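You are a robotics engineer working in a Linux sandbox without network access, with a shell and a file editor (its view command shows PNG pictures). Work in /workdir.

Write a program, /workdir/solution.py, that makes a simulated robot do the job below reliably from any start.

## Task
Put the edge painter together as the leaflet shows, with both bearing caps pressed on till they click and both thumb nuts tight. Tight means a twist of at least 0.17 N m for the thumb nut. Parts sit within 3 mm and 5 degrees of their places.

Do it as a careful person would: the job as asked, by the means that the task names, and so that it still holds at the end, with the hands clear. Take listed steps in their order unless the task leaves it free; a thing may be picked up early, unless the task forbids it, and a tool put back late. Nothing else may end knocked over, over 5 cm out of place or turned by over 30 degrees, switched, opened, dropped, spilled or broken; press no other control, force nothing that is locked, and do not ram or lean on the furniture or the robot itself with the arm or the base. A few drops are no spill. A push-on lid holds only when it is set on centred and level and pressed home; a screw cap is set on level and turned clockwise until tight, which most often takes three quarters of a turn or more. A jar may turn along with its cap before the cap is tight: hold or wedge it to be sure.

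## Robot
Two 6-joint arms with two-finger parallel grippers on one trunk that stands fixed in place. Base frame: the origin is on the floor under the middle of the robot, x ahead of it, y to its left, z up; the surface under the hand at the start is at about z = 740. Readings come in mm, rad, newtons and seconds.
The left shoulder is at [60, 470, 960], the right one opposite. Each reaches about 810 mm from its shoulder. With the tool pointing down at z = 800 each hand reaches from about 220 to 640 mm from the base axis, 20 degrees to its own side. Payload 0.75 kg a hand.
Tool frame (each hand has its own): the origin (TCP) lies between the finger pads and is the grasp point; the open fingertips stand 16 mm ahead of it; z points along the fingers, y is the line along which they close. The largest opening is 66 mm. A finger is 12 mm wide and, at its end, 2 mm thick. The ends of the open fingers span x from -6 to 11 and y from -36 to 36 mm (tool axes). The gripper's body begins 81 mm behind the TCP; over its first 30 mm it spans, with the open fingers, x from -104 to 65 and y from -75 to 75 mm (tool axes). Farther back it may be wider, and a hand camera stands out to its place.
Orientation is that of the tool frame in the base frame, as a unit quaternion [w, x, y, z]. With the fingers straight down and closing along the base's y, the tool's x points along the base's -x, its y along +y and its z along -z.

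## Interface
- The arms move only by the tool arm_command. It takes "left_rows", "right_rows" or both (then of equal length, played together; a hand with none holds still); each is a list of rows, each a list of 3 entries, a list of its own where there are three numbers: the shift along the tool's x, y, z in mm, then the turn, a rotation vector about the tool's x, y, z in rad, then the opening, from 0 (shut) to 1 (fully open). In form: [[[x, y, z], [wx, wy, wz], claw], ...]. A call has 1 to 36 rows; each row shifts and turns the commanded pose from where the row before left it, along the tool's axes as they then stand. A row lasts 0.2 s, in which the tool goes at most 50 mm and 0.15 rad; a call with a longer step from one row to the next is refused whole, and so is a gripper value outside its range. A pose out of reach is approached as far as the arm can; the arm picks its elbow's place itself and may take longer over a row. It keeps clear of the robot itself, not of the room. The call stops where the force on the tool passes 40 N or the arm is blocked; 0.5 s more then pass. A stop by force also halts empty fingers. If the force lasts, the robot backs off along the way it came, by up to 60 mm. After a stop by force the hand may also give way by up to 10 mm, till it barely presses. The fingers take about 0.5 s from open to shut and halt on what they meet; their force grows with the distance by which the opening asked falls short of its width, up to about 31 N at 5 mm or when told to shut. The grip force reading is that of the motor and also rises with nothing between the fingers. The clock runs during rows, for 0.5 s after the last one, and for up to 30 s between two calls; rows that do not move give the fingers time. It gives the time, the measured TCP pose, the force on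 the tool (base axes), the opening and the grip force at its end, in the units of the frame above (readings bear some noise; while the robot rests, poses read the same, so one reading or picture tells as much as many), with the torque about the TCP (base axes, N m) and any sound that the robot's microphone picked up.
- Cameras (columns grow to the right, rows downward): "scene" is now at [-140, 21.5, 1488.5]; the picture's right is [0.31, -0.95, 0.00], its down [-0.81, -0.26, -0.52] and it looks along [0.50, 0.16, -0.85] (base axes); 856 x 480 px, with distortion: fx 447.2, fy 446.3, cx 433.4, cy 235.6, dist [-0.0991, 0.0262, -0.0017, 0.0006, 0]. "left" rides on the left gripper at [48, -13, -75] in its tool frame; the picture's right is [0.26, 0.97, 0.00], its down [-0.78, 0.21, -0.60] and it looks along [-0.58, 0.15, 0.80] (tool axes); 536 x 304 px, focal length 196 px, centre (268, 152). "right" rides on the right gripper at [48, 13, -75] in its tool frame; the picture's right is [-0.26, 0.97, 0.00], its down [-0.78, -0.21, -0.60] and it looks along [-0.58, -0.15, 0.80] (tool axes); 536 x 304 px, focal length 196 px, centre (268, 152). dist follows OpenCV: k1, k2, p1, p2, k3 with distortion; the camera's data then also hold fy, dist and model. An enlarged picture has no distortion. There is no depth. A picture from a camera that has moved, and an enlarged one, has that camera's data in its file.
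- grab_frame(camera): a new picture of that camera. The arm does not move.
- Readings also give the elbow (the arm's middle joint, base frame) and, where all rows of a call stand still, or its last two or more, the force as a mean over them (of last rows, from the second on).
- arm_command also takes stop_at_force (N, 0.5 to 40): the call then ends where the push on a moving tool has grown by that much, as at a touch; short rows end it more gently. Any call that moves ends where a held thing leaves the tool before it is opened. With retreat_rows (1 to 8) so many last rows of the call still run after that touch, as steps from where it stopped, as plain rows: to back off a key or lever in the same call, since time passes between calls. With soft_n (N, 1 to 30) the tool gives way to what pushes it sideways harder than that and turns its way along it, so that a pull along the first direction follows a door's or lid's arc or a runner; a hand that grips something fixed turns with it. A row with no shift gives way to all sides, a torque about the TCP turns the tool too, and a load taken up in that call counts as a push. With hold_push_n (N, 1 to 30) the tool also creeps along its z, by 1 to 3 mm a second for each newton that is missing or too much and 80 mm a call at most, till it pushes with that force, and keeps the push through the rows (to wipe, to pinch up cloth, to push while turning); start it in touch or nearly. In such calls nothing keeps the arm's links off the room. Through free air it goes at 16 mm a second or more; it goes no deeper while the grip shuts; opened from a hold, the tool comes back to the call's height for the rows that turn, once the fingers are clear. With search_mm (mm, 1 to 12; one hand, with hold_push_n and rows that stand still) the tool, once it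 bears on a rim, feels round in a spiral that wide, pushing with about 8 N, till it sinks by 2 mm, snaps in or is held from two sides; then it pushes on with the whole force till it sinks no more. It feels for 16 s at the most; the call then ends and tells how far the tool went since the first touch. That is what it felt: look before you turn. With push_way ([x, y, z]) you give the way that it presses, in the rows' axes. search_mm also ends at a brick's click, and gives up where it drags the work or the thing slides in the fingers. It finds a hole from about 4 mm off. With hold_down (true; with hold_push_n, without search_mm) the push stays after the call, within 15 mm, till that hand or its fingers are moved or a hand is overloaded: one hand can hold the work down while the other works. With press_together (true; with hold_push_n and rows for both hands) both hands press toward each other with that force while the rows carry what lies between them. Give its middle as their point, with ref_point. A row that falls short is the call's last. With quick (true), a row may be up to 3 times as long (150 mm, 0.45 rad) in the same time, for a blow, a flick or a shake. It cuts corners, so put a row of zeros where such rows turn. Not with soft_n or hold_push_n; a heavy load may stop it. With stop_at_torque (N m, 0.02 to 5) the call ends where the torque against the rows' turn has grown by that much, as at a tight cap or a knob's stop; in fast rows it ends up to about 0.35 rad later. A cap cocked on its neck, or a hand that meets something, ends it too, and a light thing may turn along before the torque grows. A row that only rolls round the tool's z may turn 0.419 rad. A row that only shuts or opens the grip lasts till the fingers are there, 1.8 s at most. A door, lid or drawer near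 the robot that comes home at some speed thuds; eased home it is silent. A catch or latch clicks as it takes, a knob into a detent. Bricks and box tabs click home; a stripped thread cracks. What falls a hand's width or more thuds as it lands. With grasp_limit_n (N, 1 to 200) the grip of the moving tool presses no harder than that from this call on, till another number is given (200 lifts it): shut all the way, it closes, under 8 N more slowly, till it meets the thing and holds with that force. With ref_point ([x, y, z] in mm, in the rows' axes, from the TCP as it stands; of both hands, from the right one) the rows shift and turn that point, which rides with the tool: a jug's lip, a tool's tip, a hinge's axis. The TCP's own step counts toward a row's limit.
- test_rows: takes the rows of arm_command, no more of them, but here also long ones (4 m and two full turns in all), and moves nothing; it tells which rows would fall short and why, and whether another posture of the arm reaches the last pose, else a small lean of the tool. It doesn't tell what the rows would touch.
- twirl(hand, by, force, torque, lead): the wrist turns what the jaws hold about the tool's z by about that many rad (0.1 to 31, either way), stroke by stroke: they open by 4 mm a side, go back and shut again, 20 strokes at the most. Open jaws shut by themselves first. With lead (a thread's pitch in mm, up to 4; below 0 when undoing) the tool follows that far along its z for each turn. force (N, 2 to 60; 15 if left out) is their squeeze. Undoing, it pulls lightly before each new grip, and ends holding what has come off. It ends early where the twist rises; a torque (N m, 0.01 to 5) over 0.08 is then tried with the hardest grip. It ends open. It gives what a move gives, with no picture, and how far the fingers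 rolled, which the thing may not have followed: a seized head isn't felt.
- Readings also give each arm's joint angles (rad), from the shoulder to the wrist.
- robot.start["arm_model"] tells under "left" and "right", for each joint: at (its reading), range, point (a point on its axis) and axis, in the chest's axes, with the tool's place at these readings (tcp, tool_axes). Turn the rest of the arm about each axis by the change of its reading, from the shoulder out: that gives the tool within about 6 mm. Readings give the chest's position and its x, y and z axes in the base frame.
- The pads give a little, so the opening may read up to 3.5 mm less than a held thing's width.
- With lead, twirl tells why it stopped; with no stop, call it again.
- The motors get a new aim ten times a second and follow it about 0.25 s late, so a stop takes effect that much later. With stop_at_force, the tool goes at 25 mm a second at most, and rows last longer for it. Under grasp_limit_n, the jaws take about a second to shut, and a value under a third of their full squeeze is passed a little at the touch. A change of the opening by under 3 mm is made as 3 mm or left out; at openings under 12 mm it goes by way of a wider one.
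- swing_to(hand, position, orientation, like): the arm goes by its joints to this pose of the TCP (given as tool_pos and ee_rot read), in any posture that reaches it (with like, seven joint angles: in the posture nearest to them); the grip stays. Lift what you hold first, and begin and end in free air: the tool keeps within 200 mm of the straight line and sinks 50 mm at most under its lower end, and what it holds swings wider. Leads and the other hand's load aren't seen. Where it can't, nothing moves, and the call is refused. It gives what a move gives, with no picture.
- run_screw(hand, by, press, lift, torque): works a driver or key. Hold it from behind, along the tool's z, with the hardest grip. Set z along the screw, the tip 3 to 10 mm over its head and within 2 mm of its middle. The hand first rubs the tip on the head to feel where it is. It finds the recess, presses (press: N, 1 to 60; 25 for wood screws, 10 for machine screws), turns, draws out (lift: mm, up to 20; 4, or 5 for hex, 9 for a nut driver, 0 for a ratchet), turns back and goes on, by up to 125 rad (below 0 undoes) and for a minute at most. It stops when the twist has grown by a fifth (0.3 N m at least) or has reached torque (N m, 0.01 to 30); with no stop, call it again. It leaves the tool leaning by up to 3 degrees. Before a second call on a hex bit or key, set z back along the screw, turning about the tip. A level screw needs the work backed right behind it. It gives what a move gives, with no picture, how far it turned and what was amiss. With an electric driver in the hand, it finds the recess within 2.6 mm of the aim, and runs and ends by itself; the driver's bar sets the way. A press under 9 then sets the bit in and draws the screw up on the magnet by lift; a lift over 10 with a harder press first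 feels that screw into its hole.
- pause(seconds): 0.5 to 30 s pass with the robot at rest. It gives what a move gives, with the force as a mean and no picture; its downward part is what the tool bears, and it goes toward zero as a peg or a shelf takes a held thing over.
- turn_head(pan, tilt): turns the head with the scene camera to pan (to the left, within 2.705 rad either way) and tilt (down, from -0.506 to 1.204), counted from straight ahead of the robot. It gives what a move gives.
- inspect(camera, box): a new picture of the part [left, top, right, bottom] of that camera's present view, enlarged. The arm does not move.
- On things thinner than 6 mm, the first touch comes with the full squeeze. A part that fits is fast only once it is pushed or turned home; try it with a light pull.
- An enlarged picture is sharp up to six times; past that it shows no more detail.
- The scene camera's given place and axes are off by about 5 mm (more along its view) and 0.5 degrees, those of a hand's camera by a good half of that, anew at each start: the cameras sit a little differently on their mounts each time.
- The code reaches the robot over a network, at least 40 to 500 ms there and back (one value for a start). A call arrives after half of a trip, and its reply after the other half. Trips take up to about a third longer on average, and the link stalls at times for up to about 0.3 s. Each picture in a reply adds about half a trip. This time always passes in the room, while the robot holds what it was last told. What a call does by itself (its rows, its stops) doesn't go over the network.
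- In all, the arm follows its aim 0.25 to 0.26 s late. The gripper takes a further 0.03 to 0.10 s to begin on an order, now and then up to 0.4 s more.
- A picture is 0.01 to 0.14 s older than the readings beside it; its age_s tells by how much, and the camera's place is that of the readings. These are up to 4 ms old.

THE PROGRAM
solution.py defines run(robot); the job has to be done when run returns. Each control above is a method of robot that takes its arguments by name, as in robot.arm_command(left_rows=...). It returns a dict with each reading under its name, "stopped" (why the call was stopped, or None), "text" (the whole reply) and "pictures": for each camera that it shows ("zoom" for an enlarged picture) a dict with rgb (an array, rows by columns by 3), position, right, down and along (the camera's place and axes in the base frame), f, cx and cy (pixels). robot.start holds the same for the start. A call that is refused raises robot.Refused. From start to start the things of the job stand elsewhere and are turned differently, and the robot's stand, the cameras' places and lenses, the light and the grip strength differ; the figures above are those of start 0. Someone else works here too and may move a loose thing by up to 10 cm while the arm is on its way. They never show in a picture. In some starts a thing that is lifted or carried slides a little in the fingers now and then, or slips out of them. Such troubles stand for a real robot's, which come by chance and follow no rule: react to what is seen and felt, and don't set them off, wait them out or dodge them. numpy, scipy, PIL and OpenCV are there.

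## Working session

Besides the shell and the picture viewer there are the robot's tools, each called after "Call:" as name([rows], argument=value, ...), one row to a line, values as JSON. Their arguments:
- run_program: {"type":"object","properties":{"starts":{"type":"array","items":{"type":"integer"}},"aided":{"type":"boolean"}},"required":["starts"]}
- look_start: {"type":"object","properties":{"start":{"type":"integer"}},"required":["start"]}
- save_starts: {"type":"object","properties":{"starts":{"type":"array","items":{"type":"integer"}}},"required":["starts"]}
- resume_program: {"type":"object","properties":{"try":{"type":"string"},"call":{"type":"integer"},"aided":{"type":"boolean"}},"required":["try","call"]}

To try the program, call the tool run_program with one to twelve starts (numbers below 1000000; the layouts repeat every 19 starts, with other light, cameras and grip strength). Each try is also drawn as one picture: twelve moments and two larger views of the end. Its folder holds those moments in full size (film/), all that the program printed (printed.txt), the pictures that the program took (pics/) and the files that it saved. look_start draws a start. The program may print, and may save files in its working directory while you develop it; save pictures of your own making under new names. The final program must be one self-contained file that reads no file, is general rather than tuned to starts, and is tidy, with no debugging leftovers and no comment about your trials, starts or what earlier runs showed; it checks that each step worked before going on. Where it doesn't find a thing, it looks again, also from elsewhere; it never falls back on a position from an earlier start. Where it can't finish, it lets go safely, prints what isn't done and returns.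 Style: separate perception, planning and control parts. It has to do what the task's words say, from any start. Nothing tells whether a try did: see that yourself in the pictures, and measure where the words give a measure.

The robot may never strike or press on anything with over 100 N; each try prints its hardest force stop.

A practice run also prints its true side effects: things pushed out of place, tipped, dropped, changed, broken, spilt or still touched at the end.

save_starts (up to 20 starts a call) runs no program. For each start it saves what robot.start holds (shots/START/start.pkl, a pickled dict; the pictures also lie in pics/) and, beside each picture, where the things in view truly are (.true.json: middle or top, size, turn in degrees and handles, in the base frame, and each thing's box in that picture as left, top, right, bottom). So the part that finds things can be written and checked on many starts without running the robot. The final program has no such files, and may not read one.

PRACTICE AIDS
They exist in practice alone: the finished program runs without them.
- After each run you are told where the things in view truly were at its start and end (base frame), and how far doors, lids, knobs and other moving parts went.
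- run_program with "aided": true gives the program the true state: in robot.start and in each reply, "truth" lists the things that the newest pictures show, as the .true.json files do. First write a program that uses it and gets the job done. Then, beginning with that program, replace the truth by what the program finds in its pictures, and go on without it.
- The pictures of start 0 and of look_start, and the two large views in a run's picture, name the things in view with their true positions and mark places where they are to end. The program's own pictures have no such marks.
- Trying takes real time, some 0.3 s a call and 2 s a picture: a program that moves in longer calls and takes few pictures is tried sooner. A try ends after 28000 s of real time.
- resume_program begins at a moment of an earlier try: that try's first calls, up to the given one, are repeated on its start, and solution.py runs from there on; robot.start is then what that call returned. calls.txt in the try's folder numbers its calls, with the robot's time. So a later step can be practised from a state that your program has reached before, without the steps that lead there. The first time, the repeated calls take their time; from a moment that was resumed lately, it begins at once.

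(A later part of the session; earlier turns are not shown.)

Call:
run_program(starts=[240,242,244,245,246,247,248,250,251,252,253,255])

```text
start 240: the program ran to its end; ended at 1038 s after 724 calls; force stops 0; side effects: none; picture: runs/067_start240/film.png
truly, at the start (base frame, mm): edge painter frame middle [399.0, 100.0, 772.0], turned -96.0 degrees; paint trough middle [512.0, 227.0, 751.0], turned 41.0 degrees; paint roller middle [282.0, 171.0, 764.0], turned -95.0 degrees; paint wiper middle [535.0, 336.0, 751.0], turned 10.0 degrees; guide deck middle [450.0, -184.0, 748.0], turned 158.0 degrees; bearing cap middle [485.0, 7.0, 745.0], turned 76.0 degrees; bearing cap middle [379.0, -13.0, 745.0], turned 14.0 degrees; thumb nut middle [295.0, -127.0, 747.0], turned 117.0 degrees; thumb nut middle [523.0, 74.0, 747.0], turned -128.0 degrees; roller cradle middle [282.0, 171.0, 754.0], turned -95.0 degrees; oval turn lock middle [395.0, 395.0, 749.0], turned -90.0 degrees; knurled handle nut middle [320.0, 410.0, 748.0], turned -90.0 degrees; case lid middle [390.0, -350.0, 767.0], turned 0.0 degrees; name card frame middle [480.0, 400.0, 744.0], turned -90.0 degrees; knurled handle nut middle [265.0, 410.0, 748.0], turned -90.0 degrees; edge painter leaflet middle [684.0, 125.0, 873.0], turned -89.0 degrees
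truly, at the end (base frame, mm): edge painter frame middle [388.0, 100.0, 772.0], turned -101.0 degrees; paint trough middle [387.0, 100.0, 763.0], turned -101.0 degrees; paint roller middle [387.0, 100.0, 779.0], turned -101.0 degrees; paint wiper middle [393.0, 126.0, 775.0], turned 79.0 degrees; guide deck middle [387.0, 100.0, 798.0], turned -101.0 degrees; bearing cap middle [365.0, 104.0, 792.0], turned 80.0 degrees; bearing cap middle [411.0, 96.0, 792.0], turned 79.0 degrees; thumb nut middle [404.0, 34.0, 800.0], turned -179.0 degrees; thumb nut middle [372.0, 166.0, 800.0], turned -31.0 degrees; rivet cap middle [320.0, 471.0, 745.0], turned -90.0 degrees; knurled handle nut middle [320.0, 410.0, 748.0], turned -90.0 degrees; strap keeper middle [385.0, 475.0, 744.0], turned -90.0 degrees; rivet cap middle [320.0, 523.0, 745.0], turned -90.0 degrees; rivet cap middle [265.0, 471.0, 745.0], turned -90.0 degrees; long divider middle [336.0, -590.0, 762.0], turned -90.0 degrees; short divider middle [304.0, -590.0, 762.0], turned -90.0 degrees
The edge painter is put together.

start 242: the program ran to its end; ended at 1314 s after 859 calls; force stops 0; side effects: none; picture: runs/067_start242/film.png
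truly, at the start (base frame, mm): edge painter frame middle [480.0, 20.0, 772.0], turned -90.0 degrees; paint trough middle [558.0, 152.0, 751.0], turned -86.0 degrees; paint roller middle [446.0, 174.0, 764.0], turned -87.0 degrees; paint wiper middle [555.0, 52.0, 751.0], turned 161.0 degrees; guide deck middle [481.0, -226.0, 748.0], turned -100.0 degrees; bearing cap middle [332.0, 37.0, 745.0], turned -55.0 degrees; bearing cap middle [347.0, -150.0, 745.0], turned -35.0 degrees; thumb nut middle [376.0, 35.0, 747.0], turned 68.0 degrees; thumb nut middle [369.0, -62.0, 747.0], turned -178.0 degrees; roller cradle middle [446.0, 174.0, 754.0], turned -87.0 degrees; case lid middle [440.0, -400.0, 767.0], turned 0.0 degrees; knurled handle nut middle [315.0, 360.0, 748.0], turned -90.0 degrees; knurled handle nut middle [370.0, 360.0, 748.0], turned -90.0 degrees; oval turn lock middle [445.0, 345.0, 749.0], turned -90.0 degrees; rivet cap middle [315.0, 421.0, 745.0], turned -90.0 degrees; rivet cap middle [370.0, 421.0, 745.0], turned -90.0 degrees
truly, at the end (base frame, mm): edge painter frame middle [344.0, 11.0, 772.0], turned -89.0 degrees; paint trough middle [344.0, 12.0, 763.0], turned -89.0 degrees; paint roller middle [344.0, 11.0, 779.0], turned -89.0 degrees; paint wiper middle [344.0, 38.0, 775.0], turned 91.0 degrees; guide deck middle [345.0, 11.0, 798.0], turned 91.0 degrees; bearing cap middle [321.0, 11.0, 792.0], turned -89.0 degrees; bearing cap middle [368.0, 12.0, 793.0], turned 91.0 degrees; thumb nut middle [315.0, 73.0, 800.0], turned 87.0 degrees; thumb nut middle [373.0, -50.0, 800.0], turned -159.0 degrees; rivet cap middle [315.0, 473.0, 745.0], turned -90.0 degrees; rivet cap middle [370.0, 473.0, 745.0], turned -90.0 degrees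; rivet cap middle [315.0, 421.0, 745.0], turned -90.0 degrees; rivet cap middle [315.0, 525.0, 745.0], turned -90.0 degrees; rivet cap middle [370.0, 421.0, 745.0], turned -90.0 degrees; case lid middle [440.0, -400.0, 767.0], turned 0.0 degrees; rivet cap middle [370.0, 525.0, 745.0], turned -90.0 degrees
The edge painter is put together.

start 244: the program ran to its end; ended at 1235 s after 912 calls; force stops 0; side effects: none; picture: runs/067_start244/film.png
truly, at the start (base frame, mm): edge painter frame middle [423.0, 136.0, 772.0], turned -87.0 degrees; paint trough middle [316.0, 179.0, 751.0], turned -20.0 degrees; paint roller middle [282.0, 273.0, 764.0], turned -65.0 degrees; paint wiper middle [474.0, 360.0, 751.0], turned 124.0 degrees; guide deck middle [519.0, -78.0, 748.0], turned -85.0 degrees; bearing cap middle [343.0, -10.0, 745.0], turned 152.0 degrees; bearing cap middle [400.0, -172.0, 745.0], turned -21.0 degrees; thumb nut middle [526.0, 88.0, 747.0], turned -46.0 degrees; thumb nut middle [372.0, -81.0, 747.0], turned -78.0 degrees; roller cradle middle [282.0, 273.0, 754.0], turned -65.0 degrees; case lid middle [390.0, -300.0, 767.0], turned 0.0 degrees; oval turn lock middle [395.0, 445.0, 749.0], turned -90.0 degrees; knurled handle nut middle [320.0, 460.0, 748.0], turned -90.0 degrees; knurled handle nut middle [265.0, 460.0, 748.0], turned -90.0 degrees; name card frame middle [480.0, 450.0, 744.0], turned -90.0 degrees; rivet cap middle [320.0, 521.0, 745.0], turned -90.0 degrees
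truly, at the end (base frame, mm): edge painter frame middle [413.0, 133.0, 772.0], turned -92.0 degrees; paint trough middle [413.0, 133.0, 763.0], turned -93.0 degrees; paint roller middle [413.0, 133.0, 779.0], turned 87.0 degrees; paint wiper middle [414.0, 160.0, 775.0], turned 87.0 degrees; guide deck middle [412.0, 134.0, 798.0], turned -92.0 degrees; bearing cap middle [437.0, 132.0, 792.0], turned 88.0 degrees; bearing cap middle [389.0, 135.0, 793.0], turned 88.0 degrees; thumb nut middle [439.0, 70.0, 800.0], turned 5.0 degrees; thumb nut middle [387.0, 196.0, 800.0], turned 35.0 degrees; long divider middle [336.0, -540.0, 762.0], turned -90.0 degrees; short divider middle [304.0, -540.0, 762.0], turned -90.0 degrees; knurled handle nut middle [320.0, 460.0, 748.0], turned -90.0 degrees; short divider middle [272.0, -540.0, 762.0], turned -90.0 degrees; knurled handle nut middle [265.0, 460.0, 748.0], turned -90.0 degrees; rivet cap middle [320.0, 521.0, 745.0], turned -90.0 degrees; short divider middle [240.0, -540.0, 762.0], turned -90.0 degrees
The edge painter is put together.

start 245: the program ran to its end; ended at 1148 s after 760 calls; force stops 0; side effects: none; picture: runs/067_start245/film.png
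truly, at the start (base frame, mm): edge painter frame middle [503.0, 55.0, 772.0], turned -79.0 degrees; paint trough middle [515.0, 365.0, 751.0], turned 2.0 degrees; paint roller middle [559.0, 236.0, 764.0], turned -123.0 degrees; paint wiper middle [450.0, 178.0, 751.0], turned 149.0 degrees; guide deck middle [573.0, -121.0, 748.0], turned 3.0 degrees; bearing cap middle [333.0, 245.0, 745.0], turned 66.0 degrees; bearing cap middle [344.0, -97.0, 745.0], turned -39.0 degrees; thumb nut middle [400.0, 160.0, 747.0], turned 32.0 degrees; thumb nut middle [464.0, -98.0, 747.0], turned 44.0 degrees; roller cradle middle [559.0, 236.0, 754.0], turned -123.0 degrees; case lid middle [490.0, -300.0, 767.0], turned 0.0 degrees; knurled handle nut middle [365.0, 460.0, 748.0], turned -90.0 degrees; knurled handle nut middle [420.0, 460.0, 748.0], turned -90.0 degrees; oval turn lock middle [495.0, 445.0, 749.0], turned -90.0 degrees
truly, at the end (base frame, mm): edge painter frame middle [397.0, 55.0, 772.0], turned -78.0 degrees; paint trough middle [398.0, 55.0, 763.0], turned 103.0 degrees; paint roller middle [397.0, 55.0, 779.0], turned 103.0 degrees; paint wiper middle [392.0, 81.0, 775.0], turned 103.0 degrees; guide deck middle [397.0, 55.0, 798.0], turned 103.0 degrees; bearing cap middle [420.0, 60.0, 792.0], turned 103.0 degrees; bearing cap middle [374.0, 51.0, 793.0], turned 102.0 degrees; thumb nut middle [400.0, 160.0, 747.0], turned 32.0 degrees; thumb nut middle [438.0, 1.0, 800.0], turned -129.0 degrees; short divider middle [340.0, -540.0, 762.0], turned -90.0 degrees; short divider middle [372.0, -540.0, 762.0], turned -90.0 degrees; short divider middle [404.0, -540.0, 762.0], turned -90.0 degrees; knurled handle nut middle [365.0, 460.0, 748.0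], turned -90.0 degrees; rivet cap middle [365.0, 521.0, 745.0], turned -90.0 degrees; long divider middle [436.0, -540.0, 762.0], turned -90.0 degrees; divider holder middle [388.0, -540.0, 749.0], turned -90.0 degrees
Trouble: the arm can't reach a pose
Trouble: the arm can't reach a pose
Trouble: the arm can't reach a pose
Trouble: the arm can't reach a pose
Trouble: the arm can't reach a pose
Trouble: the arm can't reach a pose
Trouble: the arm can't reach a pose
Trouble: the arm can't reach a pose
Trouble: the arm can't reach a pose
Trouble: the arm can't reach a pose
Trouble: the arm can't reach a pose
Trouble: the arm can't reach a pose
Trouble: the arm can't reach a pose
Trouble: the arm can't reach a pose
Trouble: the arm can't reach a pose
Trouble: the arm can't reach a pose
Trouble: the arm can't reach a pose
Trouble: the arm can't reach a pose
Trouble: the arm can't reach a pose
Trouble: the arm can't reach a pose
Giving up: too much went wrong with the thumb nut
Not done: thumb nut, thumb nut

start 246: the program ran to its end; ended at 1202 s after 908 calls; force stops 0; side effects: none; picture: runs/067_start246/film.png
truly, at the start (base frame, mm): edge painter frame middle [480.0, 20.0, 772.0], turned -90.0 degrees; paint trough middle [565.0, 61.0, 751.0], turned 104.0 degrees; paint roller middle [371.0, 94.0, 764.0], turned -111.0 degrees; paint wiper middle [278.0, -224.0, 751.0], turned -5.0 degrees; guide deck middle [522.0, -214.0, 748.0], turned 80.0 degrees; bearing cap middle [332.0, 24.0, 745.0], turned -175.0 degrees; bearing cap middle [454.0, 195.0, 745.0], turned -85.0 degrees; thumb nut middle [521.0, 191.0, 747.0], turned -135.0 degrees; thumb nut middle [332.0, -133.0, 747.0], turned 69.0 degrees; roller cradle middle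 [371.0, 94.0, 754.0], turned -111.0 degrees; knurled handle nut middle [315.0, 360.0, 748.0], turned -90.0 degrees; knurled handle nut middle [370.0, 360.0, 748.0], turned -90.0 degrees; oval turn lock middle [445.0, 345.0, 749.0], turned -90.0 degrees; rivet cap middle [315.0, 421.0, 745.0], turned -90.0 degrees; rivet cap middle [370.0, 421.0, 745.0], turned -90.0 degrees; name card frame middle [530.0, 350.0, 744.0], turned -90.0 degrees
truly, at the end (base frame, mm): edge painter frame middle [405.0, -44.0, 772.0], turned -125.0 degrees; paint trough middle [405.0, -45.0, 763.0], turned 55.0 degrees; paint roller middle [405.0, -45.0, 779.0], turned -125.0 degrees; paint wiper middle [390.0, -67.0, 775.0], turned 55.0 degrees; guide deck middle [405.0, -45.0, 798.0], turned 55.0 degrees; bearing cap middle [424.0, -58.0, 792.0], turned 55.0 degrees; bearing cap middle [386.0, -31.0, 792.0], turned 55.0 degrees; thumb nut middle [418.0, 22.0, 800.0], turned -73.0 degrees; thumb nut middle [392.0, -111.0, 800.0], turned 47.0 degrees; rivet cap middle [315.0, 473.0, 745.0], turned -90.0 degrees; rivet cap middle [370.0, 473.0, 745.0], turned -90.0 degrees; rivet cap middle [315.0, 421.0, 745.0], turned -90.0 degrees; rivet cap middle [370.0, 421.0, 745.0], turned -90.0 degrees; rivet cap middle [315.0, 525.0, 745.0], turned -90.0 degrees; rivet cap middle [370.0, 525.0, 745.0], turned -90.0 degrees; case lid middle [440.0, -400.0, 767.0], turned 0.0 degrees
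Trouble: the fingers have slid off the thumb nut
The edge painter is put together.

start 247: the program ran to its end; ended at 1268 s after 931 calls; force stops 0; side effects: none; picture: runs/067_start247/film.png
truly, at the start (base frame, mm): edge painter frame middle [414.0, 89.0, 772.0], turned -171.0 degrees; paint trough middle [440.0, 307.0, 751.0], turned 124.0 degrees; paint roller middle [354.0, 273.0, 764.0], turned -74.0 degrees; paint wiper middle [287.0, 116.0, 751.0], turned 105.0 degrees; guide deck middle [456.0, -90.0, 748.0], turned -3.0 degrees; bearing cap middle [444.0, -233.0, 745.0], turned 29.0 degrees; bearing cap middle [235.0, 118.0, 745.0], turned -75.0 degrees; thumb nut middle [507.0, -6.0, 747.0], turned -14.0 degrees; thumb nut middle [347.0, -186.0, 747.0], turned -154.0 degrees; roller cradle middle [354.0, 272.0, 754.0], turned -74.0 degrees; case lid middle [390.0, -350.0, 767.0], turned 0.0 degrees; knurled handle nut middle [320.0, 410.0, 748.0], turned -90.0 degrees; oval turn lock middle [395.0, 395.0, 749.0], turned -90.0 degrees; knurled handle nut middle [265.0, 410.0, 748.0], turned -90.0 degrees; edge painter leaflet middle [702.0, 30.0, 873.0], turned -95.0 degrees; name card frame middle [480.0, 400.0, 744.0], turned -90.0 degrees
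truly, at the end (base frame, mm): edge painter frame middle [408.0, 84.0, 772.0], turned -173.0 degrees; paint trough middle [408.0, 84.0, 763.0], turned -174.0 degrees; paint roller middle [408.0, 84.0, 779.0], turned -173.0 degrees; paint wiper middle [381.0, 82.0, 775.0], turned 7.0 degrees; guide deck middle [408.0, 84.0, 798.0], turned -174.0 degrees; bearing cap middle [406.0, 108.0, 792.0], turned 7.0 degrees; bearing cap middle [411.0, 61.0, 793.0], turned 6.0 degrees; thumb nut middle [350.0, 49.0, 800.0], turned -18.0 degrees; thumb nut middle [467.0, 119.0, 800.0], turned 173.0 degrees; rivet cap middle [320.0, 471.0, 745.0], turned -90.0 degrees; knurled handle nut middle [320.0, 410.0, 748.0], turned -90.0 degrees; rivet cap middle [320.0, 523.0, 745.0], turned -90.0 degrees; strap keeper middle [385.0, 475.0, 744.0], turned -90.0 degrees; rivet cap middle [265.0, 471.0, 745.0], turned -90.0 degrees; knurled handle nut middle [265.0, 410.0, 748.0], turned -90.0 degrees; rivet cap middle [265.0, 523.0, 745.0], turned -90.0 degrees
Trouble: the bearing cap is not where it was
The edge painter is put together.

start 248: the program ran to its end; ended at 1196 s after 832 calls; force stops 0; side effects: none; picture: runs/067_start248/film.png
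truly, at the start (base frame, mm): edge painter frame middle [400.0, 95.0, 772.0], turned 173.0 degrees; paint trough middle [498.0, 245.0, 751.0], turned 34.0 degrees; paint roller middle [402.0, 231.0, 764.0], turned -66.0 degrees; paint wiper middle [227.0, 136.0, 751.0], turned -139.0 degrees; guide deck middle [427.0, -96.0, 748.0], turned 54.0 degrees; bearing cap middle [495.0, 179.0, 745.0], turned -14.0 degrees; bearing cap middle [413.0, 336.0, 745.0], turned -74.0 degrees; thumb nut middle [296.0, 241.0, 747.0], turned -138.0 degrees; thumb nut middle [246.0, -114.0, 747.0], turned 77.0 degrees; roller cradle middle [402.0, 231.0, 754.0], turned -66.0 degrees; oval turn lock middle [395.0, 445.0, 749.0], turned -90.0 degrees; knurled handle nut middle [320.0, 460.0, 748.0], turned -90.0 degrees; knurled handle nut middle [265.0, 460.0, 748.0], turned -90.0 degrees; name card frame middle [480.0, 450.0, 744.0], turned -90.0 degrees; case lid middle [390.0, -300.0, 767.0], turned 0.0 degrees; rivet cap middle [320.0, 521.0, 745.0], turned -90.0 degrees
truly, at the end (base frame, mm): edge painter frame middle [400.0, 98.0, 772.0], turned 174.0 degrees; paint trough middle [400.0, 98.0, 763.0], turned 174.0 degrees; paint roller middle [400.0, 98.0, 779.0], turned -6.0 degrees; paint wiper middle [374.0, 100.0, 775.0], turned -6.0 degrees; guide deck middle [400.0, 98.0, 798.0], turned -6.0 degrees; bearing cap middle [403.0, 122.0, 792.0], turned 174.0 degrees; bearing cap middle [398.0, 75.0, 792.0], turned 173.0 degrees; thumb nut middle [335.0, 77.0, 800.0], turned -25.0 degrees; thumb nut middle [465.0, 119.0, 800.0], turned -73.0 degrees; long divider middle [336.0, -540.0, 762.0], turned -90.0 degrees; short divider middle [304.0, -540.0, 762.0], turned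 -90.0 degrees; knurled handle nut middle [320.0, 460.0, 748.0], turned -90.0 degrees; short divider middle [272.0, -540.0, 762.0], turned -90.0 degrees; knurled handle nut middle [265.0, 460.0, 748.0], turned -90.0 degrees; rivet cap middle [320.0, 521.0, 745.0], turned -90.0 degrees; short divider middle [240.0, -540.0, 762.0], turned -90.0 degrees
The edge painter is put together.

start 250: the program ran to its end; ended at 1296 s after 839 calls; force stops 0; side effects: none; picture: runs/067_start250/film.png
truly, at the start (base frame, mm): edge painter frame middle [418.0, 94.0, 772.0], turned -165.0 degrees; paint trough middle [498.0, 235.0, 751.0], turned 116.0 degrees; paint roller middle [284.0, 235.0, 764.0], turned -89.0 degrees; paint wiper middle [269.0, -97.0, 751.0], turned -131.0 degrees; guide deck middle [432.0, -176.0, 748.0], turned 70.0 degrees; bearing cap middle [287.0, 91.0, 745.0], turned 80.0 degrees; bearing cap middle [342.0, -210.0, 745.0], turned 84.0 degrees; thumb nut middle [456.0, -53.0, 747.0], turned -125.0 degrees; thumb nut middle [323.0, -73.0, 747.0], turned -2.0 degrees; roller cradle middle [284.0, 235.0, 754.0], turned -89.0 degrees; case lid middle [390.0, -350.0, 767.0], turned 0.0 degrees; edge painter leaflet middle [682.0, 53.0, 873.0], turned -100.0 degrees; oval turn lock middle [395.0, 395.0, 749.0], turned -90.0 degrees; knurled handle nut middle [320.0, 410.0, 748.0], turned -90.0 degrees; knurled handle nut middle [265.0, 410.0, 748.0], turned -90.0 degrees; name card frame middle [480.0, 400.0, 744.0], turned -90.0 degrees
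truly, at the end (base frame, mm): edge painter frame middle [418.0, 97.0, 772.0], turned -164.0 degrees; paint trough middle [417.0, 97.0, 763.0], turned 16.0 degrees; paint roller middle [418.0, 97.0, 779.0], turned -164.0 degrees; paint wiper middle [442.0, 104.0, 775.0], turned 16.0 degrees; guide deck middle [418.0, 97.0, 798.0], turned 16.0 degrees; bearing cap middle [424.0, 74.0, 792.0], turned 16.0 degrees; bearing cap middle [411.0, 119.0, 792.0], turned 16.0 degrees; thumb nut middle [366.0, 53.0, 800.0], turned -155.0 degrees; thumb nut middle [470.0, 141.0, 800.0], turned -14.0 degrees; rivet cap middle [320.0, 471.0, 745.0], turned -90.0 degrees; knurled handle nut middle [320.0, 410.0, 748.0], turned -90.0 degrees; strap keeper middle [385.0, 475.0, 744.0], turned -90.0 degrees; rivet cap middle [320.0, 523.0, 745.0], turned -90.0 degrees; long divider middle [336.0, -590.0, 762.0], turned -90.0 degrees; rivet cap middle [265.0, 471.0, 745.0], turned -90.0 degrees; short divider middle [304.0, -590.0, 762.0], turned -90.0 degrees
Trouble: the bearing cap slipped out of the fingers
The edge painter is put together.

start 251: the program ran to its end; ended at 1045 s after 753 calls; force stops 0; side effects: none; picture: runs/067_start251/film.png
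truly, at the start (base frame, mm): edge painter frame middle [360.0, -153.0, 772.0], turned 175.0 degrees; paint trough middle [458.0, -35.0, 751.0], turned -133.0 degrees; paint roller middle [294.0, 78.0, 764.0], turned -66.0 degrees; paint wiper middle [335.0, -252.0, 751.0], turned -17.0 degrees; guide deck middle [514.0, -294.0, 748.0], turned 85.0 degrees; bearing cap middle [224.0, -65.0, 745.0], turned -116.0 degrees; bearing cap middle [411.0, 59.0, 745.0], turned 17.0 degrees; thumb nut middle [526.0, -165.0, 747.0], turned 116.0 degrees; thumb nut middle [485.0, 61.0, 747.0], turned 37.0 degrees; roller cradle middle [294.0, 77.0, 754.0], turned -66.0 degrees; knurled handle nut middle [265.0, 260.0, 748.0], turned -90.0 degrees; knurled handle nut middle [320.0, 260.0, 748.0], turned -90.0 degrees; oval turn lock middle [395.0, 245.0, 749.0], turned -90.0 degrees; case lid middle [390.0, -500.0, 767.0], turned 0.0 degrees; rivet cap middle [265.0, 321.0, 745.0], turned -90.0 degrees; rivet cap middle [320.0, 321.0, 745.0], turned -90.0 degrees
truly, at the end (base frame, mm): edge painter frame middle [362.0, -168.0, 772.0], turned 176.0 degrees; paint trough middle [362.0, -169.0, 763.0], turned -4.0 degrees; paint roller middle [362.0, -169.0, 779.0], turned -4.0 degrees; guide deck middle [362.0, -169.0, 798.0], turned 176.0 degrees; bearing cap middle [364.0, -145.0, 792.0], turned -3.0 degrees; bearing cap middle [361.0, -192.0, 792.0], turned 176.0 degrees; thumb nut middle [426.0, -144.0, 800.0], turned -152.0 degrees; thumb nut middle [298.0, -192.0, 800.0], turned 175.0 degrees; case lid middle [390.0, -500.0, 767.0], turned 0.0 degrees; rivet cap middle [320.0, 425.0, 745.0], turned -90.0 degrees; rivet cap middle [265.0, 425.0, 745.0], turned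 -90.0 degrees; strap keeper middle [385.0, 405.0, 744.0], turned -90.0 degrees; rivet cap middle [320.0, 373.0, 745.0], turned -90.0 degrees; rivet cap middle [265.0, 373.0, 745.0], turned -90.0 degrees; rolled handle middle [250.0, 620.0, 765.0], turned -90.0 degrees; rivet cap middle [320.0, 321.0, 745.0], turned -90.0 degrees
The edge painter is put together.

start 252: the program ran to its end; ended at 1110 s after 783 calls; force stops 0; side effects: none; picture: runs/067_start252/film.png
truly, at the start (base frame, mm): edge painter frame middle [420.0, 11.0, 772.0], turned -170.0 degrees; paint trough middle [315.0, 189.0, 751.0], turned -17.0 degrees; paint roller middle [445.0, 188.0, 764.0], turned -104.0 degrees; paint wiper middle [540.0, 154.0, 751.0], turned 135.0 degrees; guide deck middle [394.0, -147.0, 748.0], turned -152.0 degrees; bearing cap middle [247.0, 142.0, 745.0], turned -113.0 degrees; bearing cap middle [548.0, -71.0, 745.0], turned -169.0 degrees; thumb nut middle [374.0, 95.0, 747.0], turned -84.0 degrees; thumb nut middle [259.0, 58.0, 747.0], turned 8.0 degrees; roller cradle middle [444.0, 187.0, 754.0], turned -104.0 degrees; oval turn lock middle [395.0, 345.0, 749.0], turned -90.0 degrees; knurled handle nut middle [320.0, 360.0, 748.0], turned -90.0 degrees; name card frame middle [480.0, 350.0, 744.0], turned -90.0 degrees; knurled handle nut middle [265.0, 360.0, 748.0], turned -90.0 degrees; strap keeper middle [385.0, 425.0, 744.0], turned -90.0 degrees; rivet cap middle [320.0, 421.0, 745.0], turned -90.0 degrees
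truly, at the end (base frame, mm): edge painter frame middle [339.0, -1.0, 772.0], turned -165.0 degrees; paint trough middle [339.0, -2.0, 763.0], turned 15.0 degrees; paint roller middle [339.0, -1.0, 779.0], turned 15.0 degrees; guide deck middle [339.0, -2.0, 798.0], turned 15.0 degrees; bearing cap middle [333.0, 22.0, 792.0], turned -165.0 degrees; bearing cap middle [345.0, -24.0, 792.0], turned -165.0 degrees; thumb nut middle [286.0, -44.0, 800.0], turned -85.0 degrees; thumb nut middle [392.0, 42.0, 800.0], turned 16.0 degrees; case lid middle [390.0, -400.0, 767.0], turned 0.0 degrees; rivet cap middle [320.0, 473.0, 745.0], turned -90.0 degrees; rivet cap middle [320.0, 421.0, 745.0], turned -90.0 degrees; rivet cap middle [320.0, 525.0, 745.0], turned -90.0 degrees; rivet cap middle [265.0, 473.0, 745.0], turned -90.0 degrees; strap keeper middle [385.0, 505.0, 744.0], turned -90.0 degrees; strap keeper middle [385.0, 425.0, 744.0], turned -90.0 degrees; rivet cap middle [265.0, 421.0, 745.0], turned -90.0 degrees
The edge painter is put together.

start 253: the program ran to its end; ended at 1102 s after 803 calls; force stops 0; side effects: none; picture: runs/067_start253/film.png
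truly, at the start (base frame, mm): edge painter frame middle [433.0, 16.0, 772.0], turned 91.0 degrees; paint trough middle [544.0, 237.0, 751.0], turned -132.0 degrees; paint roller middle [407.0, 181.0, 764.0], turned -98.0 degrees; paint wiper middle [514.0, 166.0, 751.0], turned 123.0 degrees; guide deck middle [360.0, -209.0, 748.0], turned 105.0 degrees; bearing cap middle [261.0, -119.0, 745.0], turned -143.0 degrees; bearing cap middle [546.0, -6.0, 745.0], turned -11.0 degrees; thumb nut middle [478.0, -128.0, 747.0], turned 90.0 degrees; thumb nut middle [226.0, -43.0, 747.0], turned 121.0 degrees; case lid middle [390.0, -400.0, 767.0], turned 0.0 degrees; roller cradle middle [407.0, 181.0, 754.0], turned -98.0 degrees; knurled handle nut middle [320.0, 360.0, 748.0], turned -90.0 degrees; oval turn lock middle [395.0, 345.0, 749.0], turned -90.0 degrees; knurled handle nut middle [265.0, 360.0, 748.0], turned -90.0 degrees; edge painter leaflet middle [700.0, -82.0, 873.0], turned -97.0 degrees; name card frame middle [480.0, 350.0, 744.0], turned -90.0 degrees
truly, at the end (base frame, mm): edge painter frame middle [325.0, 20.0, 772.0], turned 91.0 degrees; paint trough middle [325.0, 20.0, 763.0], turned -89.0 degrees; paint roller middle [324.0, 21.0, 779.0], turned -89.0 degrees; guide deck middle [324.0, 21.0, 798.0], turned 91.0 degrees; bearing cap middle [302.0, 20.0, 792.0], turned 91.0 degrees; thumb nut middle [354.0, -41.0, 800.0], turned 95.0 degrees; thumb nut middle [296.0, 82.0, 800.0], turned 155.0 degrees; case lid middle [390.0, -400.0, 767.0], turned 0.0 degrees; rivet cap middle [320.0, 473.0, 745.0], turned -90.0 degrees; rivet cap middle [320.0, 525.0, 745.0], turned -90.0 degrees; rivet cap middle [320.0, 421.0, 745.0], turned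 -90.0 degrees; strap keeper middle [385.0, 505.0, 744.0], turned -90.0 degrees; rivet cap middle [265.0, 473.0, 745.0], turned -90.0 degrees; strap keeper middle [385.0, 425.0, 744.0], turned -90.0 degrees; rivet cap middle [265.0, 525.0, 745.0], turned -90.0 degrees; rivet cap middle [265.0, 421.0, 745.0], turned -90.0 degrees
The edge painter is put together.

start 255: the program ran to its end; ended at 1690 s after 969 calls; force stops 0; side effects: none; picture: runs/067_start255/film.png
truly, at the start (base frame, mm): edge painter frame middle [405.0, 63.0, 772.0], turned -91.0 degrees; paint trough middle [509.0, -13.0, 751.0], turned -63.0 degrees; paint roller middle [288.0, 198.0, 764.0], turned -83.0 degrees; paint wiper middle [294.0, 82.0, 751.0], turned -66.0 degrees; guide deck middle [454.0, -170.0, 748.0], turned -60.0 degrees; bearing cap middle [390.0, 252.0, 745.0], turned -116.0 degrees; bearing cap middle [499.0, 230.0, 745.0], turned -40.0 degrees; thumb nut middle [232.0, 31.0, 747.0], turned 162.0 degrees; thumb nut middle [236.0, -206.0, 747.0], turned 51.0 degrees; roller cradle middle [288.0, 197.0, 754.0], turned -83.0 degrees; case lid middle [390.0, -350.0, 767.0], turned 0.0 degrees; knurled handle nut middle [320.0, 410.0, 748.0], turned -90.0 degrees; oval turn lock middle [395.0, 395.0, 749.0], turned -90.0 degrees; knurled handle nut middle [265.0, 410.0, 748.0], turned -90.0 degrees; name card frame middle [480.0, 400.0, 744.0], turned -90.0 degrees; rivet cap middle [320.0, 471.0, 745.0], turned -90.0 degrees
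truly, at the end (base frame, mm): edge painter frame middle [414.0, 62.0, 772.0], turned -111.0 degrees; paint trough middle [413.0, 62.0, 763.0], turned -111.0 degrees; paint roller middle [413.0, 62.0, 779.0], turned 69.0 degrees; guide deck middle [414.0, 61.0, 798.0], turned -111.0 degrees; bearing cap middle [392.0, 70.0, 792.0], turned -111.0 degrees; bearing cap middle [436.0, 53.0, 792.0], turned 69.0 degrees; thumb nut middle [410.0, 129.0, 800.0], turned 161.0 degrees; thumb nut middle [418.0, -6.0, 800.0], turned 112.0 degrees; rivet cap middle [320.0, 471.0, 745.0], turned -90.0 degrees; knurled handle nut middle [320.0, 410.0, 748.0], turned -90.0 degrees; rivet cap middle [320.0, 523.0, 745.0], turned -90.0 degrees; strap keeper middle [385.0, 475.0, 744.0], turned -90.0 degrees; rivet cap middle [265.0, 471.0, 745.0], turned -90.0 degrees; long divider middle [336.0, -590.0, 762.0], turned -90.0 degrees; short divider middle [304.0, -590.0, 762.0], turned -90.0 degrees; knurled handle nut middle [265.0, 410.0, 748.0], turned -90.0 degrees
Trouble: the trough slipped out of the fingers
Trouble: the fingers have slid off the thumb nut
The edge painter is put together.
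```

```bash
cd /workdir; cat src/j_plan.py; sed -n 1,63p src/b_kin.py
```

```text
# ======================================================================== planning

class Move:
    """One transfer of a thing: which arm takes it with which of its grips, and its goal, a pose on the table or a seat.

    A thing that is hard to reach is taken askew, so that the closing fingers turn it a little on the table. One that
    is hemmed in is taken snugly, with fingers that are barely wider than it.
    """

    def __init__(self, thing, arm, grip, goal, seat=None, skew=0.0, snug=False):
        self.thing, self.arm, self.goal, self.seat, self.skew, self.snug = thing, arm, goal, seat, skew, snug
        self.grip, self.width = thing.kind.grips[grip], thing.kind.widths[grip]
        self.wide = min(self.width + (5 if snug else 12) + 25 * abs(skew), Gripper.WIDEST)
        self.parting = min(self.width + 5, Gripper.WIDEST)

    def taking(self, place):
        """The pose of the tool that takes the thing from a place."""
        return skewed(place, self.skew) @ self.grip


def skewed(place, angle):
    return nudged(place, np.r_[np.zeros(5), angle])


def strain(q):
    """How badly postures suit fine work: a stretched elbow, a straight wrist, joints near their ends."""
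    return (((1.2 - q[..., 2]) / 0.3).clip(0) ** 2 + ((0.7 - q[..., 4]) / 0.3).clip(0) ** 2 + ((q[..., 4] - 1.9) / 0.2).clip(0) ** 2
            + ((np.abs(q[..., 3]) - 0.7) / 0.5).clip(0) ** 2 + ((np.abs(q[..., 5]) - 2.5) / 0.4).clip(0) ** 2)


def frame_gap(places, points):
    """How far the nearest of the points keeps from the frame's foot at each of its poses."""
    local = apply(np.linalg.inv(places), points)[..., :2]
    return np.linalg.norm((np.abs(local) - FRAME_FOOT).clip(0), axis=-1).min(-1)


def upright(arm, point, roll):
    """The pose of the tool at a point, pointing straight down, in which its last joint reads roll."""
    tool = pose(point, OVERTURNED[:3, :3])
    return tool @ turn(EZ, arm.linkage.side * (np.nan_to_num(arm.calibration.joints(tool)[5]) - roll))


class Planner:
    """Chooses arms, grips, resting places and views."""
    TRANSFER, STEEPEST, SKEWS = 6.0, 53 * DEG, np.array([-16, -8, 8, 16, 0]) * DEG
    PROBES = np.vstack([corners((-104, -75, -120), (65, 75, -81)), corners((-24, -50, -53), (25, 50, -37))])

    def __init__(self, world, arms):
        self.world, self.arms = world, arms
        self.random = np.random.default_rng(0)

    def _costs(self, kind, places):
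        """The cost of holding a thing at each place with each arm and grip; infinite where that can't be."""
        tools = np.asarray(places)[:, None] @ kind.grips
        lean = np.arccos((-tools[..., 2, 2]).clip(-1, 1))
        possible = (lean < self.STEEPEST) & (np.abs(tools[..., 2, 1]) < 0.2)
        possible[possible] = self.world.room(apply(tools[possible], self.PROBES)).min(1) > 4
        held, costs = tools[possible], np.full((len(places), len(self.arms), len(kind.grips)), np.inf)
        for k, arm in enumerate(self.arms):
            q, raised, drawn_back = map(arm.calibration.rough_joints, (held, shift(z=50) @ held, held @ shift(z=-50)))
            good = arm.linkage.allows(q, 0.025) & arm.linkage.allows(raised) & arm.linkage.allows(drawn_back)
            costs[:, k][possible] = np.where(good, strain(q) + (lean[possible] / (22 * DEG)) ** 2, np.inf)
        return costs + kind.dislikes

    def _has_room(self, move, place, taking, standing):
        """Whether the open hand can come to the thing at a place to take it, or else leave it there."""
        hand = Gripper.shape(move.wide if taking else move.parting)
        least = 2.0 if move.seat is None and not move.snug else 2.5 if move.thing.kind is DECK else 0.5
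        for back in (0, 20, 45):
            tool = (move.taking(place) if taking else place @ move.grip) @ shift(z=-back)
            if (self.world.room(apply(tool, hand.skin)).min() < 0.8 or self.world.clearance(hand, tool, standing) < least
                    or hand.clearance(move.thing.kind.shape, inv(tool) @ place) < 0.5 + abs(move.skew) * 3):
                return False
        return True

    def _widened(self, move, standing):
        """The move, with fingers that part as far at its goal as there is room for."""
        for extra in (14, 11, 8, 5):
            move.parting = min(move.width + extra, Gripper.WIDEST)
            if self._has_room(move, move.goal, False, standing):
                break
        return move

    def _stages(self, thing, path):
        """Poses on the own mat in which the thing may be put down, off the path that the frame is to take."""
        spots = apply(self.world.mat, grid((-175, -210), (125, 210), 20).reshape(-1, 3))
        spots = spots[spots[:, 0] > 240 + thing.kind.radius / 2]
        outlines = np.vstack([apply(other.pose, shape.skin[::3])[:, :2] for other, shape in self.world.standing(thing)])
        gaps = np.linalg.norm(spots[:, None, :2] - outlines, axis=2).min(1)
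        gaps = np.minimum(gaps, [frame_gap(path, spot[None]).min() - 10 for spot in spots]) - thing.kind.radius
        spots = spots[gaps > np.clip(np.sort(gaps)[-25], 8, 35)]
        return [pose(spot, rot(EZ * yaw)) @ rest for spot in self.random.permutation(spots)[:40] for rest in thing.kind.stages
                for yaw in np.arange(8) * np.pi / 4]

    def _cheapest_chain(self, costs, goals, direct):
        """The holds, each (place, arm, grip), that lead from one of the last places, by way of the middle ones, to one of
        the first few, the goals. Unless direct, only the way to the best of the middle ones."""
        first = len(costs) - len(self.SKEWS)
        worth = np.r_[np.zeros(goals), np.full(len(costs) - goals, np.inf)]
        for _ in range(3):
            worth[goals:first] = (costs[goals:first] + (costs + worth[:, None, None]).min(0)).min((1, 2)) + self.TRANSFER
        if not direct:
            worth[:goals], worth[goals:first] = np.inf, np.minimum(worth[goals:first], 100)
        onward, places, chain = costs + worth[:, None, None], np.arange(first, len(costs)), []
        while places[0] >= goals and len(chain) < (8 if direct else 2):
            total = costs[places] + onward.min(0)
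            if np.isinf(total.min()):
                return None
            k, arm, grip = np.unravel_index(total.argmin(), total.shape)
            chain += [(places[k], arm, grip), (onward[:, arm, grip].argmin(), arm, grip)]
            places = [chain[-1][0]]
        return chain

    def next_move(self, thing, direct=True, path=None):
        """The first transfer of the cheapest chain that brings a thing to its seat. Unless direct, it ends on the table.

        The hand keeps as far from the leaflets as it can.
        """
        for snug, line in itertools.product((False, True), World.LEAFLET_LINES):
            self.world.leaflet_line = line
            move = self._first_move(thing, direct, path, snug)
            if move:
                return move
        self.world.leaflet_line = World.LEAFLET_LINES[0]
        raise Trouble("there is no way to move the " + thing.kind.name)

    def _first_move(self, thing, direct, path, snug):
        kind, standing = thing.kind, self.world.standing(thing)
        path = self.world.frame.pose[None] if path is None else path
        seats = self.world.open_seats(kind)
        places = [*(path[-1] @ seats), *self._stages(thing, path)]
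        first, checked = len(places), set()
        skews = np.r_[np.zeros(first), self.SKEWS]
        costs = self._costs(kind, places + [skewed(thing.pose, skew) for skew in self.SKEWS])
        places += [thing.pose] * len(self.SKEWS)
        costs[:len(seats)] = costs[:len(seats)] * (3 + costs[:len(seats)]) + kind.misfits
        to_edge = (inv(self.world.mat) @ np.array(places))[len(seats):first, 0, 3] - World.NEAR_EDGE
        costs[len(seats):first] += 10 * (kind is ROLLER) + ((150 - to_edge[:, None, None]) / 45).clip(0) ** 2
        costs[first:-1] += np.inf if kind is ROLLER else 5 + 20 * np.abs(skews[first:-1, None, None])
        costs[first:] += self.random.uniform(0, 2 * min(thing.failures, 3) + 1e-3, costs[first:].shape)
        for k, arm in enumerate(self.arms):
            if arm.load is thing:
                misses = np.abs(arm.hold @ kind.grips - np.eye(4))[:, :3] @ (30, 30, 30, 1)
                grip = (misses.sum(1) + np.abs(kind.widths - arm.load_width)).argmin()
                costs[first:] = np.inf
                costs[-1, k, grip] = 0
                checked.add((len(places) - 1, grip, True))
        for _ in range(600):
            chain = self._cheapest_chain(costs, len(seats), direct)
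            if chain is None:
                return None
            moves = [Move(thing, self.arms[arm], grip, places[at], seats[at] if at < len(seats) else None, skews[at], snug and at >= first)
                     for at, arm, grip in chain]
            for (at, _, grip), move, taking in zip(chain, moves, itertools.cycle((True, False))):
                if (at, grip, taking) not in checked and not self._has_room(move, move.goal, taking, standing):
                    costs[at, :, grip] = np.inf
                    break
                checked.add((at, grip, taking))
            else:
                moves[0].goal, moves[0].seat = moves[1].goal, moves[1].seat
                return self._widened(moves[0], standing)

    def _building_prices(self, sites):
        """How hard it is to put the remaining parts on the frame at each site."""
        prices = np.zeros(len(sites))
        for thing in self.world.things:
            if thing.kind in SEATS and not thing.done:
                seats, options = apply(sites, np.array(SEATS[thing.kind])[:, :3, 3]), []
                for arm in self.arms:
                    q = arm.calibration.rough_joints(poses(seats + 10 * EZ, np.broadcast_to(OVERTURNED[:3, :3], seats.shape + (3,))))
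                    stretch = ((np.linalg.norm((seats - arm.linkage.shoulder)[..., :2], axis=-1) - 535) / 25).clip(0) ** 2
                    if thing.kind in (NUT, CAP):
                        stretch = np.where(q[..., 2] > 0.7, 2 * stretch, np.inf)
                    far = thing.loose and norm((thing.pose[:3, 3] - arm.linkage.shoulder)[:2]) > 620
                    options.append(stretch + far * (25 if thing.kind is ROLLER else self.TRANSFER / 2))
                prices += np.min(options, 0).mean(1)
        return prices

    def drag(self):
        """The move that drags the frame to the best site to build on, its path, and the things that must first be taken
        out of its way. There is no move if it may stay."""
        world, frame = self.world, self.world.frame
        steps = np.array(list(itertools.product(range(-195, 196, 15), range(-195, 196, 15), range(-60, 61, 12))))
        parts = steps[:, None] * np.linspace(0, 1, 13)[:, None]
        turns = Rotation.from_rotvec(parts.reshape(-1, 3)[:, 2:] * DEG * EZ).as_matrix().reshape(parts.shape + (3,))
        paths, moving = poses(frame.pose[:3, 3] + parts * (1, 1, 0), turns @ frame.pose[:3, :3]), steps.any(1)
        feet = apply(paths[:, -1], corners((-80, -42, 0), (80, 42, 0)))
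        inside = (np.abs(apply(inv(world.mat), feet)[..., :2] - (-17, 0)) < (168, 255)).all((1, 2)) & (feet[..., 0].min(1) > 230)
        effort = 8 + np.hypot(steps[:, 0], steps[:, 1]) / 30 + np.abs(steps[:, 2]) / 15
        prices = self._building_prices(paths[:, -1]) + moving * effort
        kept = np.isfinite(prices) & (inside | ~moving)
        paths, prices, moving, blocks = paths[kept], prices[kept], moving[kept], {}
        for thing, shape in world.standing(frame):
            outline = apply(thing.pose, shape.skin)
            outline = outline[ConvexHull(outline[:, :2]).vertices]
            gaps = frame_gap(paths, np.linspace(outline, np.roll(outline, 1, 0), 3).reshape(-1, 3))
            blocks[thing] = moving & (gaps.min(1) < np.minimum(14, gaps[:, 0] - 0.5))
            removal = np.inf if thing.kind in (CRADLE, ROLLER) else self.TRANSFER + 2 * thing.failures
            prices += np.where(blocks[thing], removal, np.minimum(((35 - gaps[:, -1]) / 12).clip(0) ** 2, 5))
        for site in np.argsort(prices)[:300]:
            if np.isinf(prices[site]):
                break
            if not moving[site]:
                return None, None, []
            in_way = [thing for thing, blocked in blocks.items() if blocked[site]]
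            standing = [pair for pair in world.standing(frame) if pair[0] not in in_way]
            costs = self._costs(FRAME, paths[site, ::6]).max(0)
            for arm, grip in zip(*np.unravel_index(np.argsort(costs, None)[:min(np.isfinite(costs).sum(), 4)], costs.shape)):
                move = Move(frame, self.arms[arm], grip, paths[site, -1])
                if all(self._has_room(move, place, True, standing) for place in paths[site, ::6]):
                    return self._widened(move, standing), paths[site], in_way
        raise Trouble("the frame can't be brought within reach")

    def presser(self, seat):
        """The arm that can best press on a cap at this seat, and the tool's pose on the frame with its fingertips on the cap."""
        outward, options = np.sign(seat[1, 3]) * EY, []
        for arm, way in itertools.product(self.arms, (-outward, outward)):
            axes = np.column_stack([way, np.cross(-EZ, way), -EZ])
            grip = pose(seat[:3, 3] + 6 * EZ + 0.7 * outward - axes @ Gripper.TIP, axes)
            q = arm.calibration.joints(self.world.frame.pose @ grip)
            if arm.linkage.allows(q):
                options.append((strain(q) + (way @ outward > 0) * (0.3 + 9 * self.world.deck.done) + 0.2 * arm.parked, arm, grip))
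        if not options:
            raise Trouble("no hand can press on the bearing cap")
        return min(options, key=lambda option: option[0])[1:]

    def turner(self, point):
        """The arm that can best turn a nut at this point."""
        strains = [strain(arm.calibration.joints(upright(arm, point, 0.0))) for arm in self.arms]
        return self.arms[np.nan_to_num(strains, nan=np.inf).argmin()]

    def _views(self, arm, targets, distance, lean):
        """Poses above all things in which the arm's camera looks at the targets from this far, and their strains."""
        count = len(targets)
        axes = (Rotation.from_rotvec(self.random.normal(0, lean * DEG, (count, 3)) * (1, 1, 0))
                * Rotation.from_rotvec(self.random.uniform(-np.pi, np.pi, (count, 1)) * EZ)).as_matrix() @ OVERTURNED[:3, :3]
        tools = poses(targets - (axes @ apply(arm.mount, np.reshape(distance, (-1, 1)) * EZ)[..., None])[..., 0], axes)
        q, skin = arm.calibration.rough_joints(tools), apply(tools, Gripper.shape(Gripper.WIDEST).skin[::3])
        good = arm.linkage.allows(q, 0.15) & (skin[..., 2].min(1) > World.ABOVE_ALL - 8) & (self.world.room(skin).min(1) > 30)
        return tools[good], strain(q[good])

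    def calibration_view(self, arm, first):
        """A good view of the mat in which the arm's calibration is least sure of itself. The first is high and upright."""
        targets = apply(self.world.mat, self.random.uniform((-110, -180, 0), (50, 180, 0), (1500, 3)))
        tools, strains = self._views(arm, targets, *((355, 4) if first else (255, 18)))
        steep = (tools @ arm.mount)[:, 2, 2] < -0.7
        tools = tools[np.argsort(np.maximum(strains, 1) + 9 * ~steep, kind="stable")[:25]]
        return max(tools, key=lambda tool: np.trace(arm.calibration.camera(arm.calibration.rough_joints(tool), arm.mount)[1][:3, :3]))

    def view(self, thing, point, distance, facing=EZ):
        """The arm and pose for a clear look at a point of a thing from about the side to which it is facing, and its cost."""
        options = []
        for arm in (arm for arm in self.arms if arm.load is None):
            tools, strains = self._views(arm, np.tile(point, (600, 1)), distance * self.random.uniform(1, 1.2, (600, 1)), 16)
            eyes = (tools @ arm.mount)[:, :3, 3]
            askance, low = (0.75 - unit(eyes - point) @ facing).clip(0), eyes[:, 2] - point[2] < 0.6 * distance
            costs = strains + 20 * askance + 3 * low + 0.5 * arm.parked
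            for other, shape in self.world.standing(thing):
                costs += 6 * shape.hides(apply(inv(other.pose), eyes), apply(inv(other.pose), point))
            options += [(arm, tool, cost) for tool, cost in zip(tools, costs)]
        return min(options, key=lambda option: option[2], default=(None, None, np.inf))


class Linkage:
    """Kinematics of one arm. Its joints: base yaw, shoulder, elbow, forearm roll, wrist pitch, tool roll."""
    UPPER, CRANK, FORE, HAND = np.hypot(300, 59.55), np.arctan2(59.55, 300), 300.0, 200.0
    LOW = np.array([-2.9, -1.7, 0.5, -1.9, 0.2, -2.98])
    HIGH = np.array([2.9, 1.185, 2.9, 1.9, 2.13, 2.98])

    def __init__(self, hand):
        self.side = 1.0 if hand == "left" else -1.0
        self.shoulder = np.array([60.0, 470.0 * self.side, 960.0])

    def _frames(self, q):
        """A point on each joint's axis, the axes, and the pose of the tool."""
        base = rot(-self.side * q[0] * EZ)
        fore = base @ rot((q[1] + q[2]) * EY)
        rolled = fore @ rot(-self.side * q[3] * EZ)
        tool = rolled @ rot(q[4] * EY) @ rot(-self.side * q[5] * EZ)
        elbow = self.shoulder + self.UPPER * (base @ rot((q[1] + self.CRANK) * EY))[:, 2]
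        wrist = elbow + self.FORE * fore[:, 2]
        points = np.array([self.shoulder, self.shoulder, elbow, wrist, wrist, wrist])
        axes = np.array([-self.side * EZ, base[:, 1], base[:, 1], -self.side * fore[:, 2], rolled[:, 1], -self.side * tool[:, 2]])
        return points, axes, pose(wrist + self.HAND * tool[:, 2], tool)

    def tool(self, q):
        return self._frames(q)[2]

    def jacobian(self, q):
        points, axes, tool = self._frames(q)
        return np.hstack([np.cross(axes, tool[:3, 3] - points), axes]).T

    def loads(self, q):
        """Roughly the torque (N m) that gravity puts on each joint."""
        points, axes, tool = self._frames(q)
        middles = (points[1:4] + np.vstack([points[2:4], tool[:3, 3]])) / 2
        torques = np.zeros(6)
        for weight, middle, carriers in zip((7.8, 7.8, 8.8), middles, (2, 3, 5)):
            lever = middle - points
            torques[:carriers] += 1e-3 * weight * (axes[:, 1] * lever[:, 0] - axes[:, 0] * lever[:, 1])[:carriers]
        return torques

    def joints(self, tools):
        """The joint angles for one or many poses of the tool, with the elbow up; NaN where the arm is too short."""
        x, y, z = np.moveaxis(tools[..., :3, 3] - self.HAND * tools[..., :3, 2] - self.shoulder, -1, 0)
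        span, yaw, slope = np.sqrt(x * x + y * y + z * z), np.arctan2(y, x), np.arctan2(np.hypot(x, y), z)
        with np.errstate(invalid="ignore"):
            upper = slope - np.arccos((self.UPPER ** 2 + span ** 2 - self.FORE ** 2) / (2 * self.UPPER * span))
            fore = slope + np.arccos((self.FORE ** 2 + span ** 2 - self.UPPER ** 2) / (2 * self.FORE * span))
        cy, sy, cf, sf = np.cos(yaw), np.sin(yaw), np.cos(fore), np.sin(fore)
        axes = np.array([[cy * cf, sy * cf, -sf], [-sy, cy, 0 * cy], [cy * sf, sy * sf, cf]])
        m = np.moveaxis(axes, (0, 1), (-2, -1)) @ tools[..., :3, :3]
        return np.stack([-self.side * yaw, upper - self.CRANK, fore - upper + self.CRANK,
                         -self.side * np.arctan2(m[..., 1, 2], m[..., 0, 2]), np.arccos(m[..., 2, 2].clip(-1, 1)),
                         -self.side * np.arctan2(m[..., 2, 1], -m[..., 2, 0])], -1)

    def fused(self, q, tool):
        """The joint angles that agree best with coarse readings of them and with a reading of the tool's pose."""
        weights = np.diag([4e-3] * 3 + [0.55] * 3)
        system = np.vstack([weights @ self.jacobian(q), np.eye(6)])
        return q + np.linalg.lstsq(system, np.r_[weights @ offset(tool, self.tool(q)), np.zeros(6)], rcond=None)[0]

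    def allows(self, q, margin=0.0):
        return ((q > self.LOW + margin) & (q < self.HIGH - margin)).all(-1)
```

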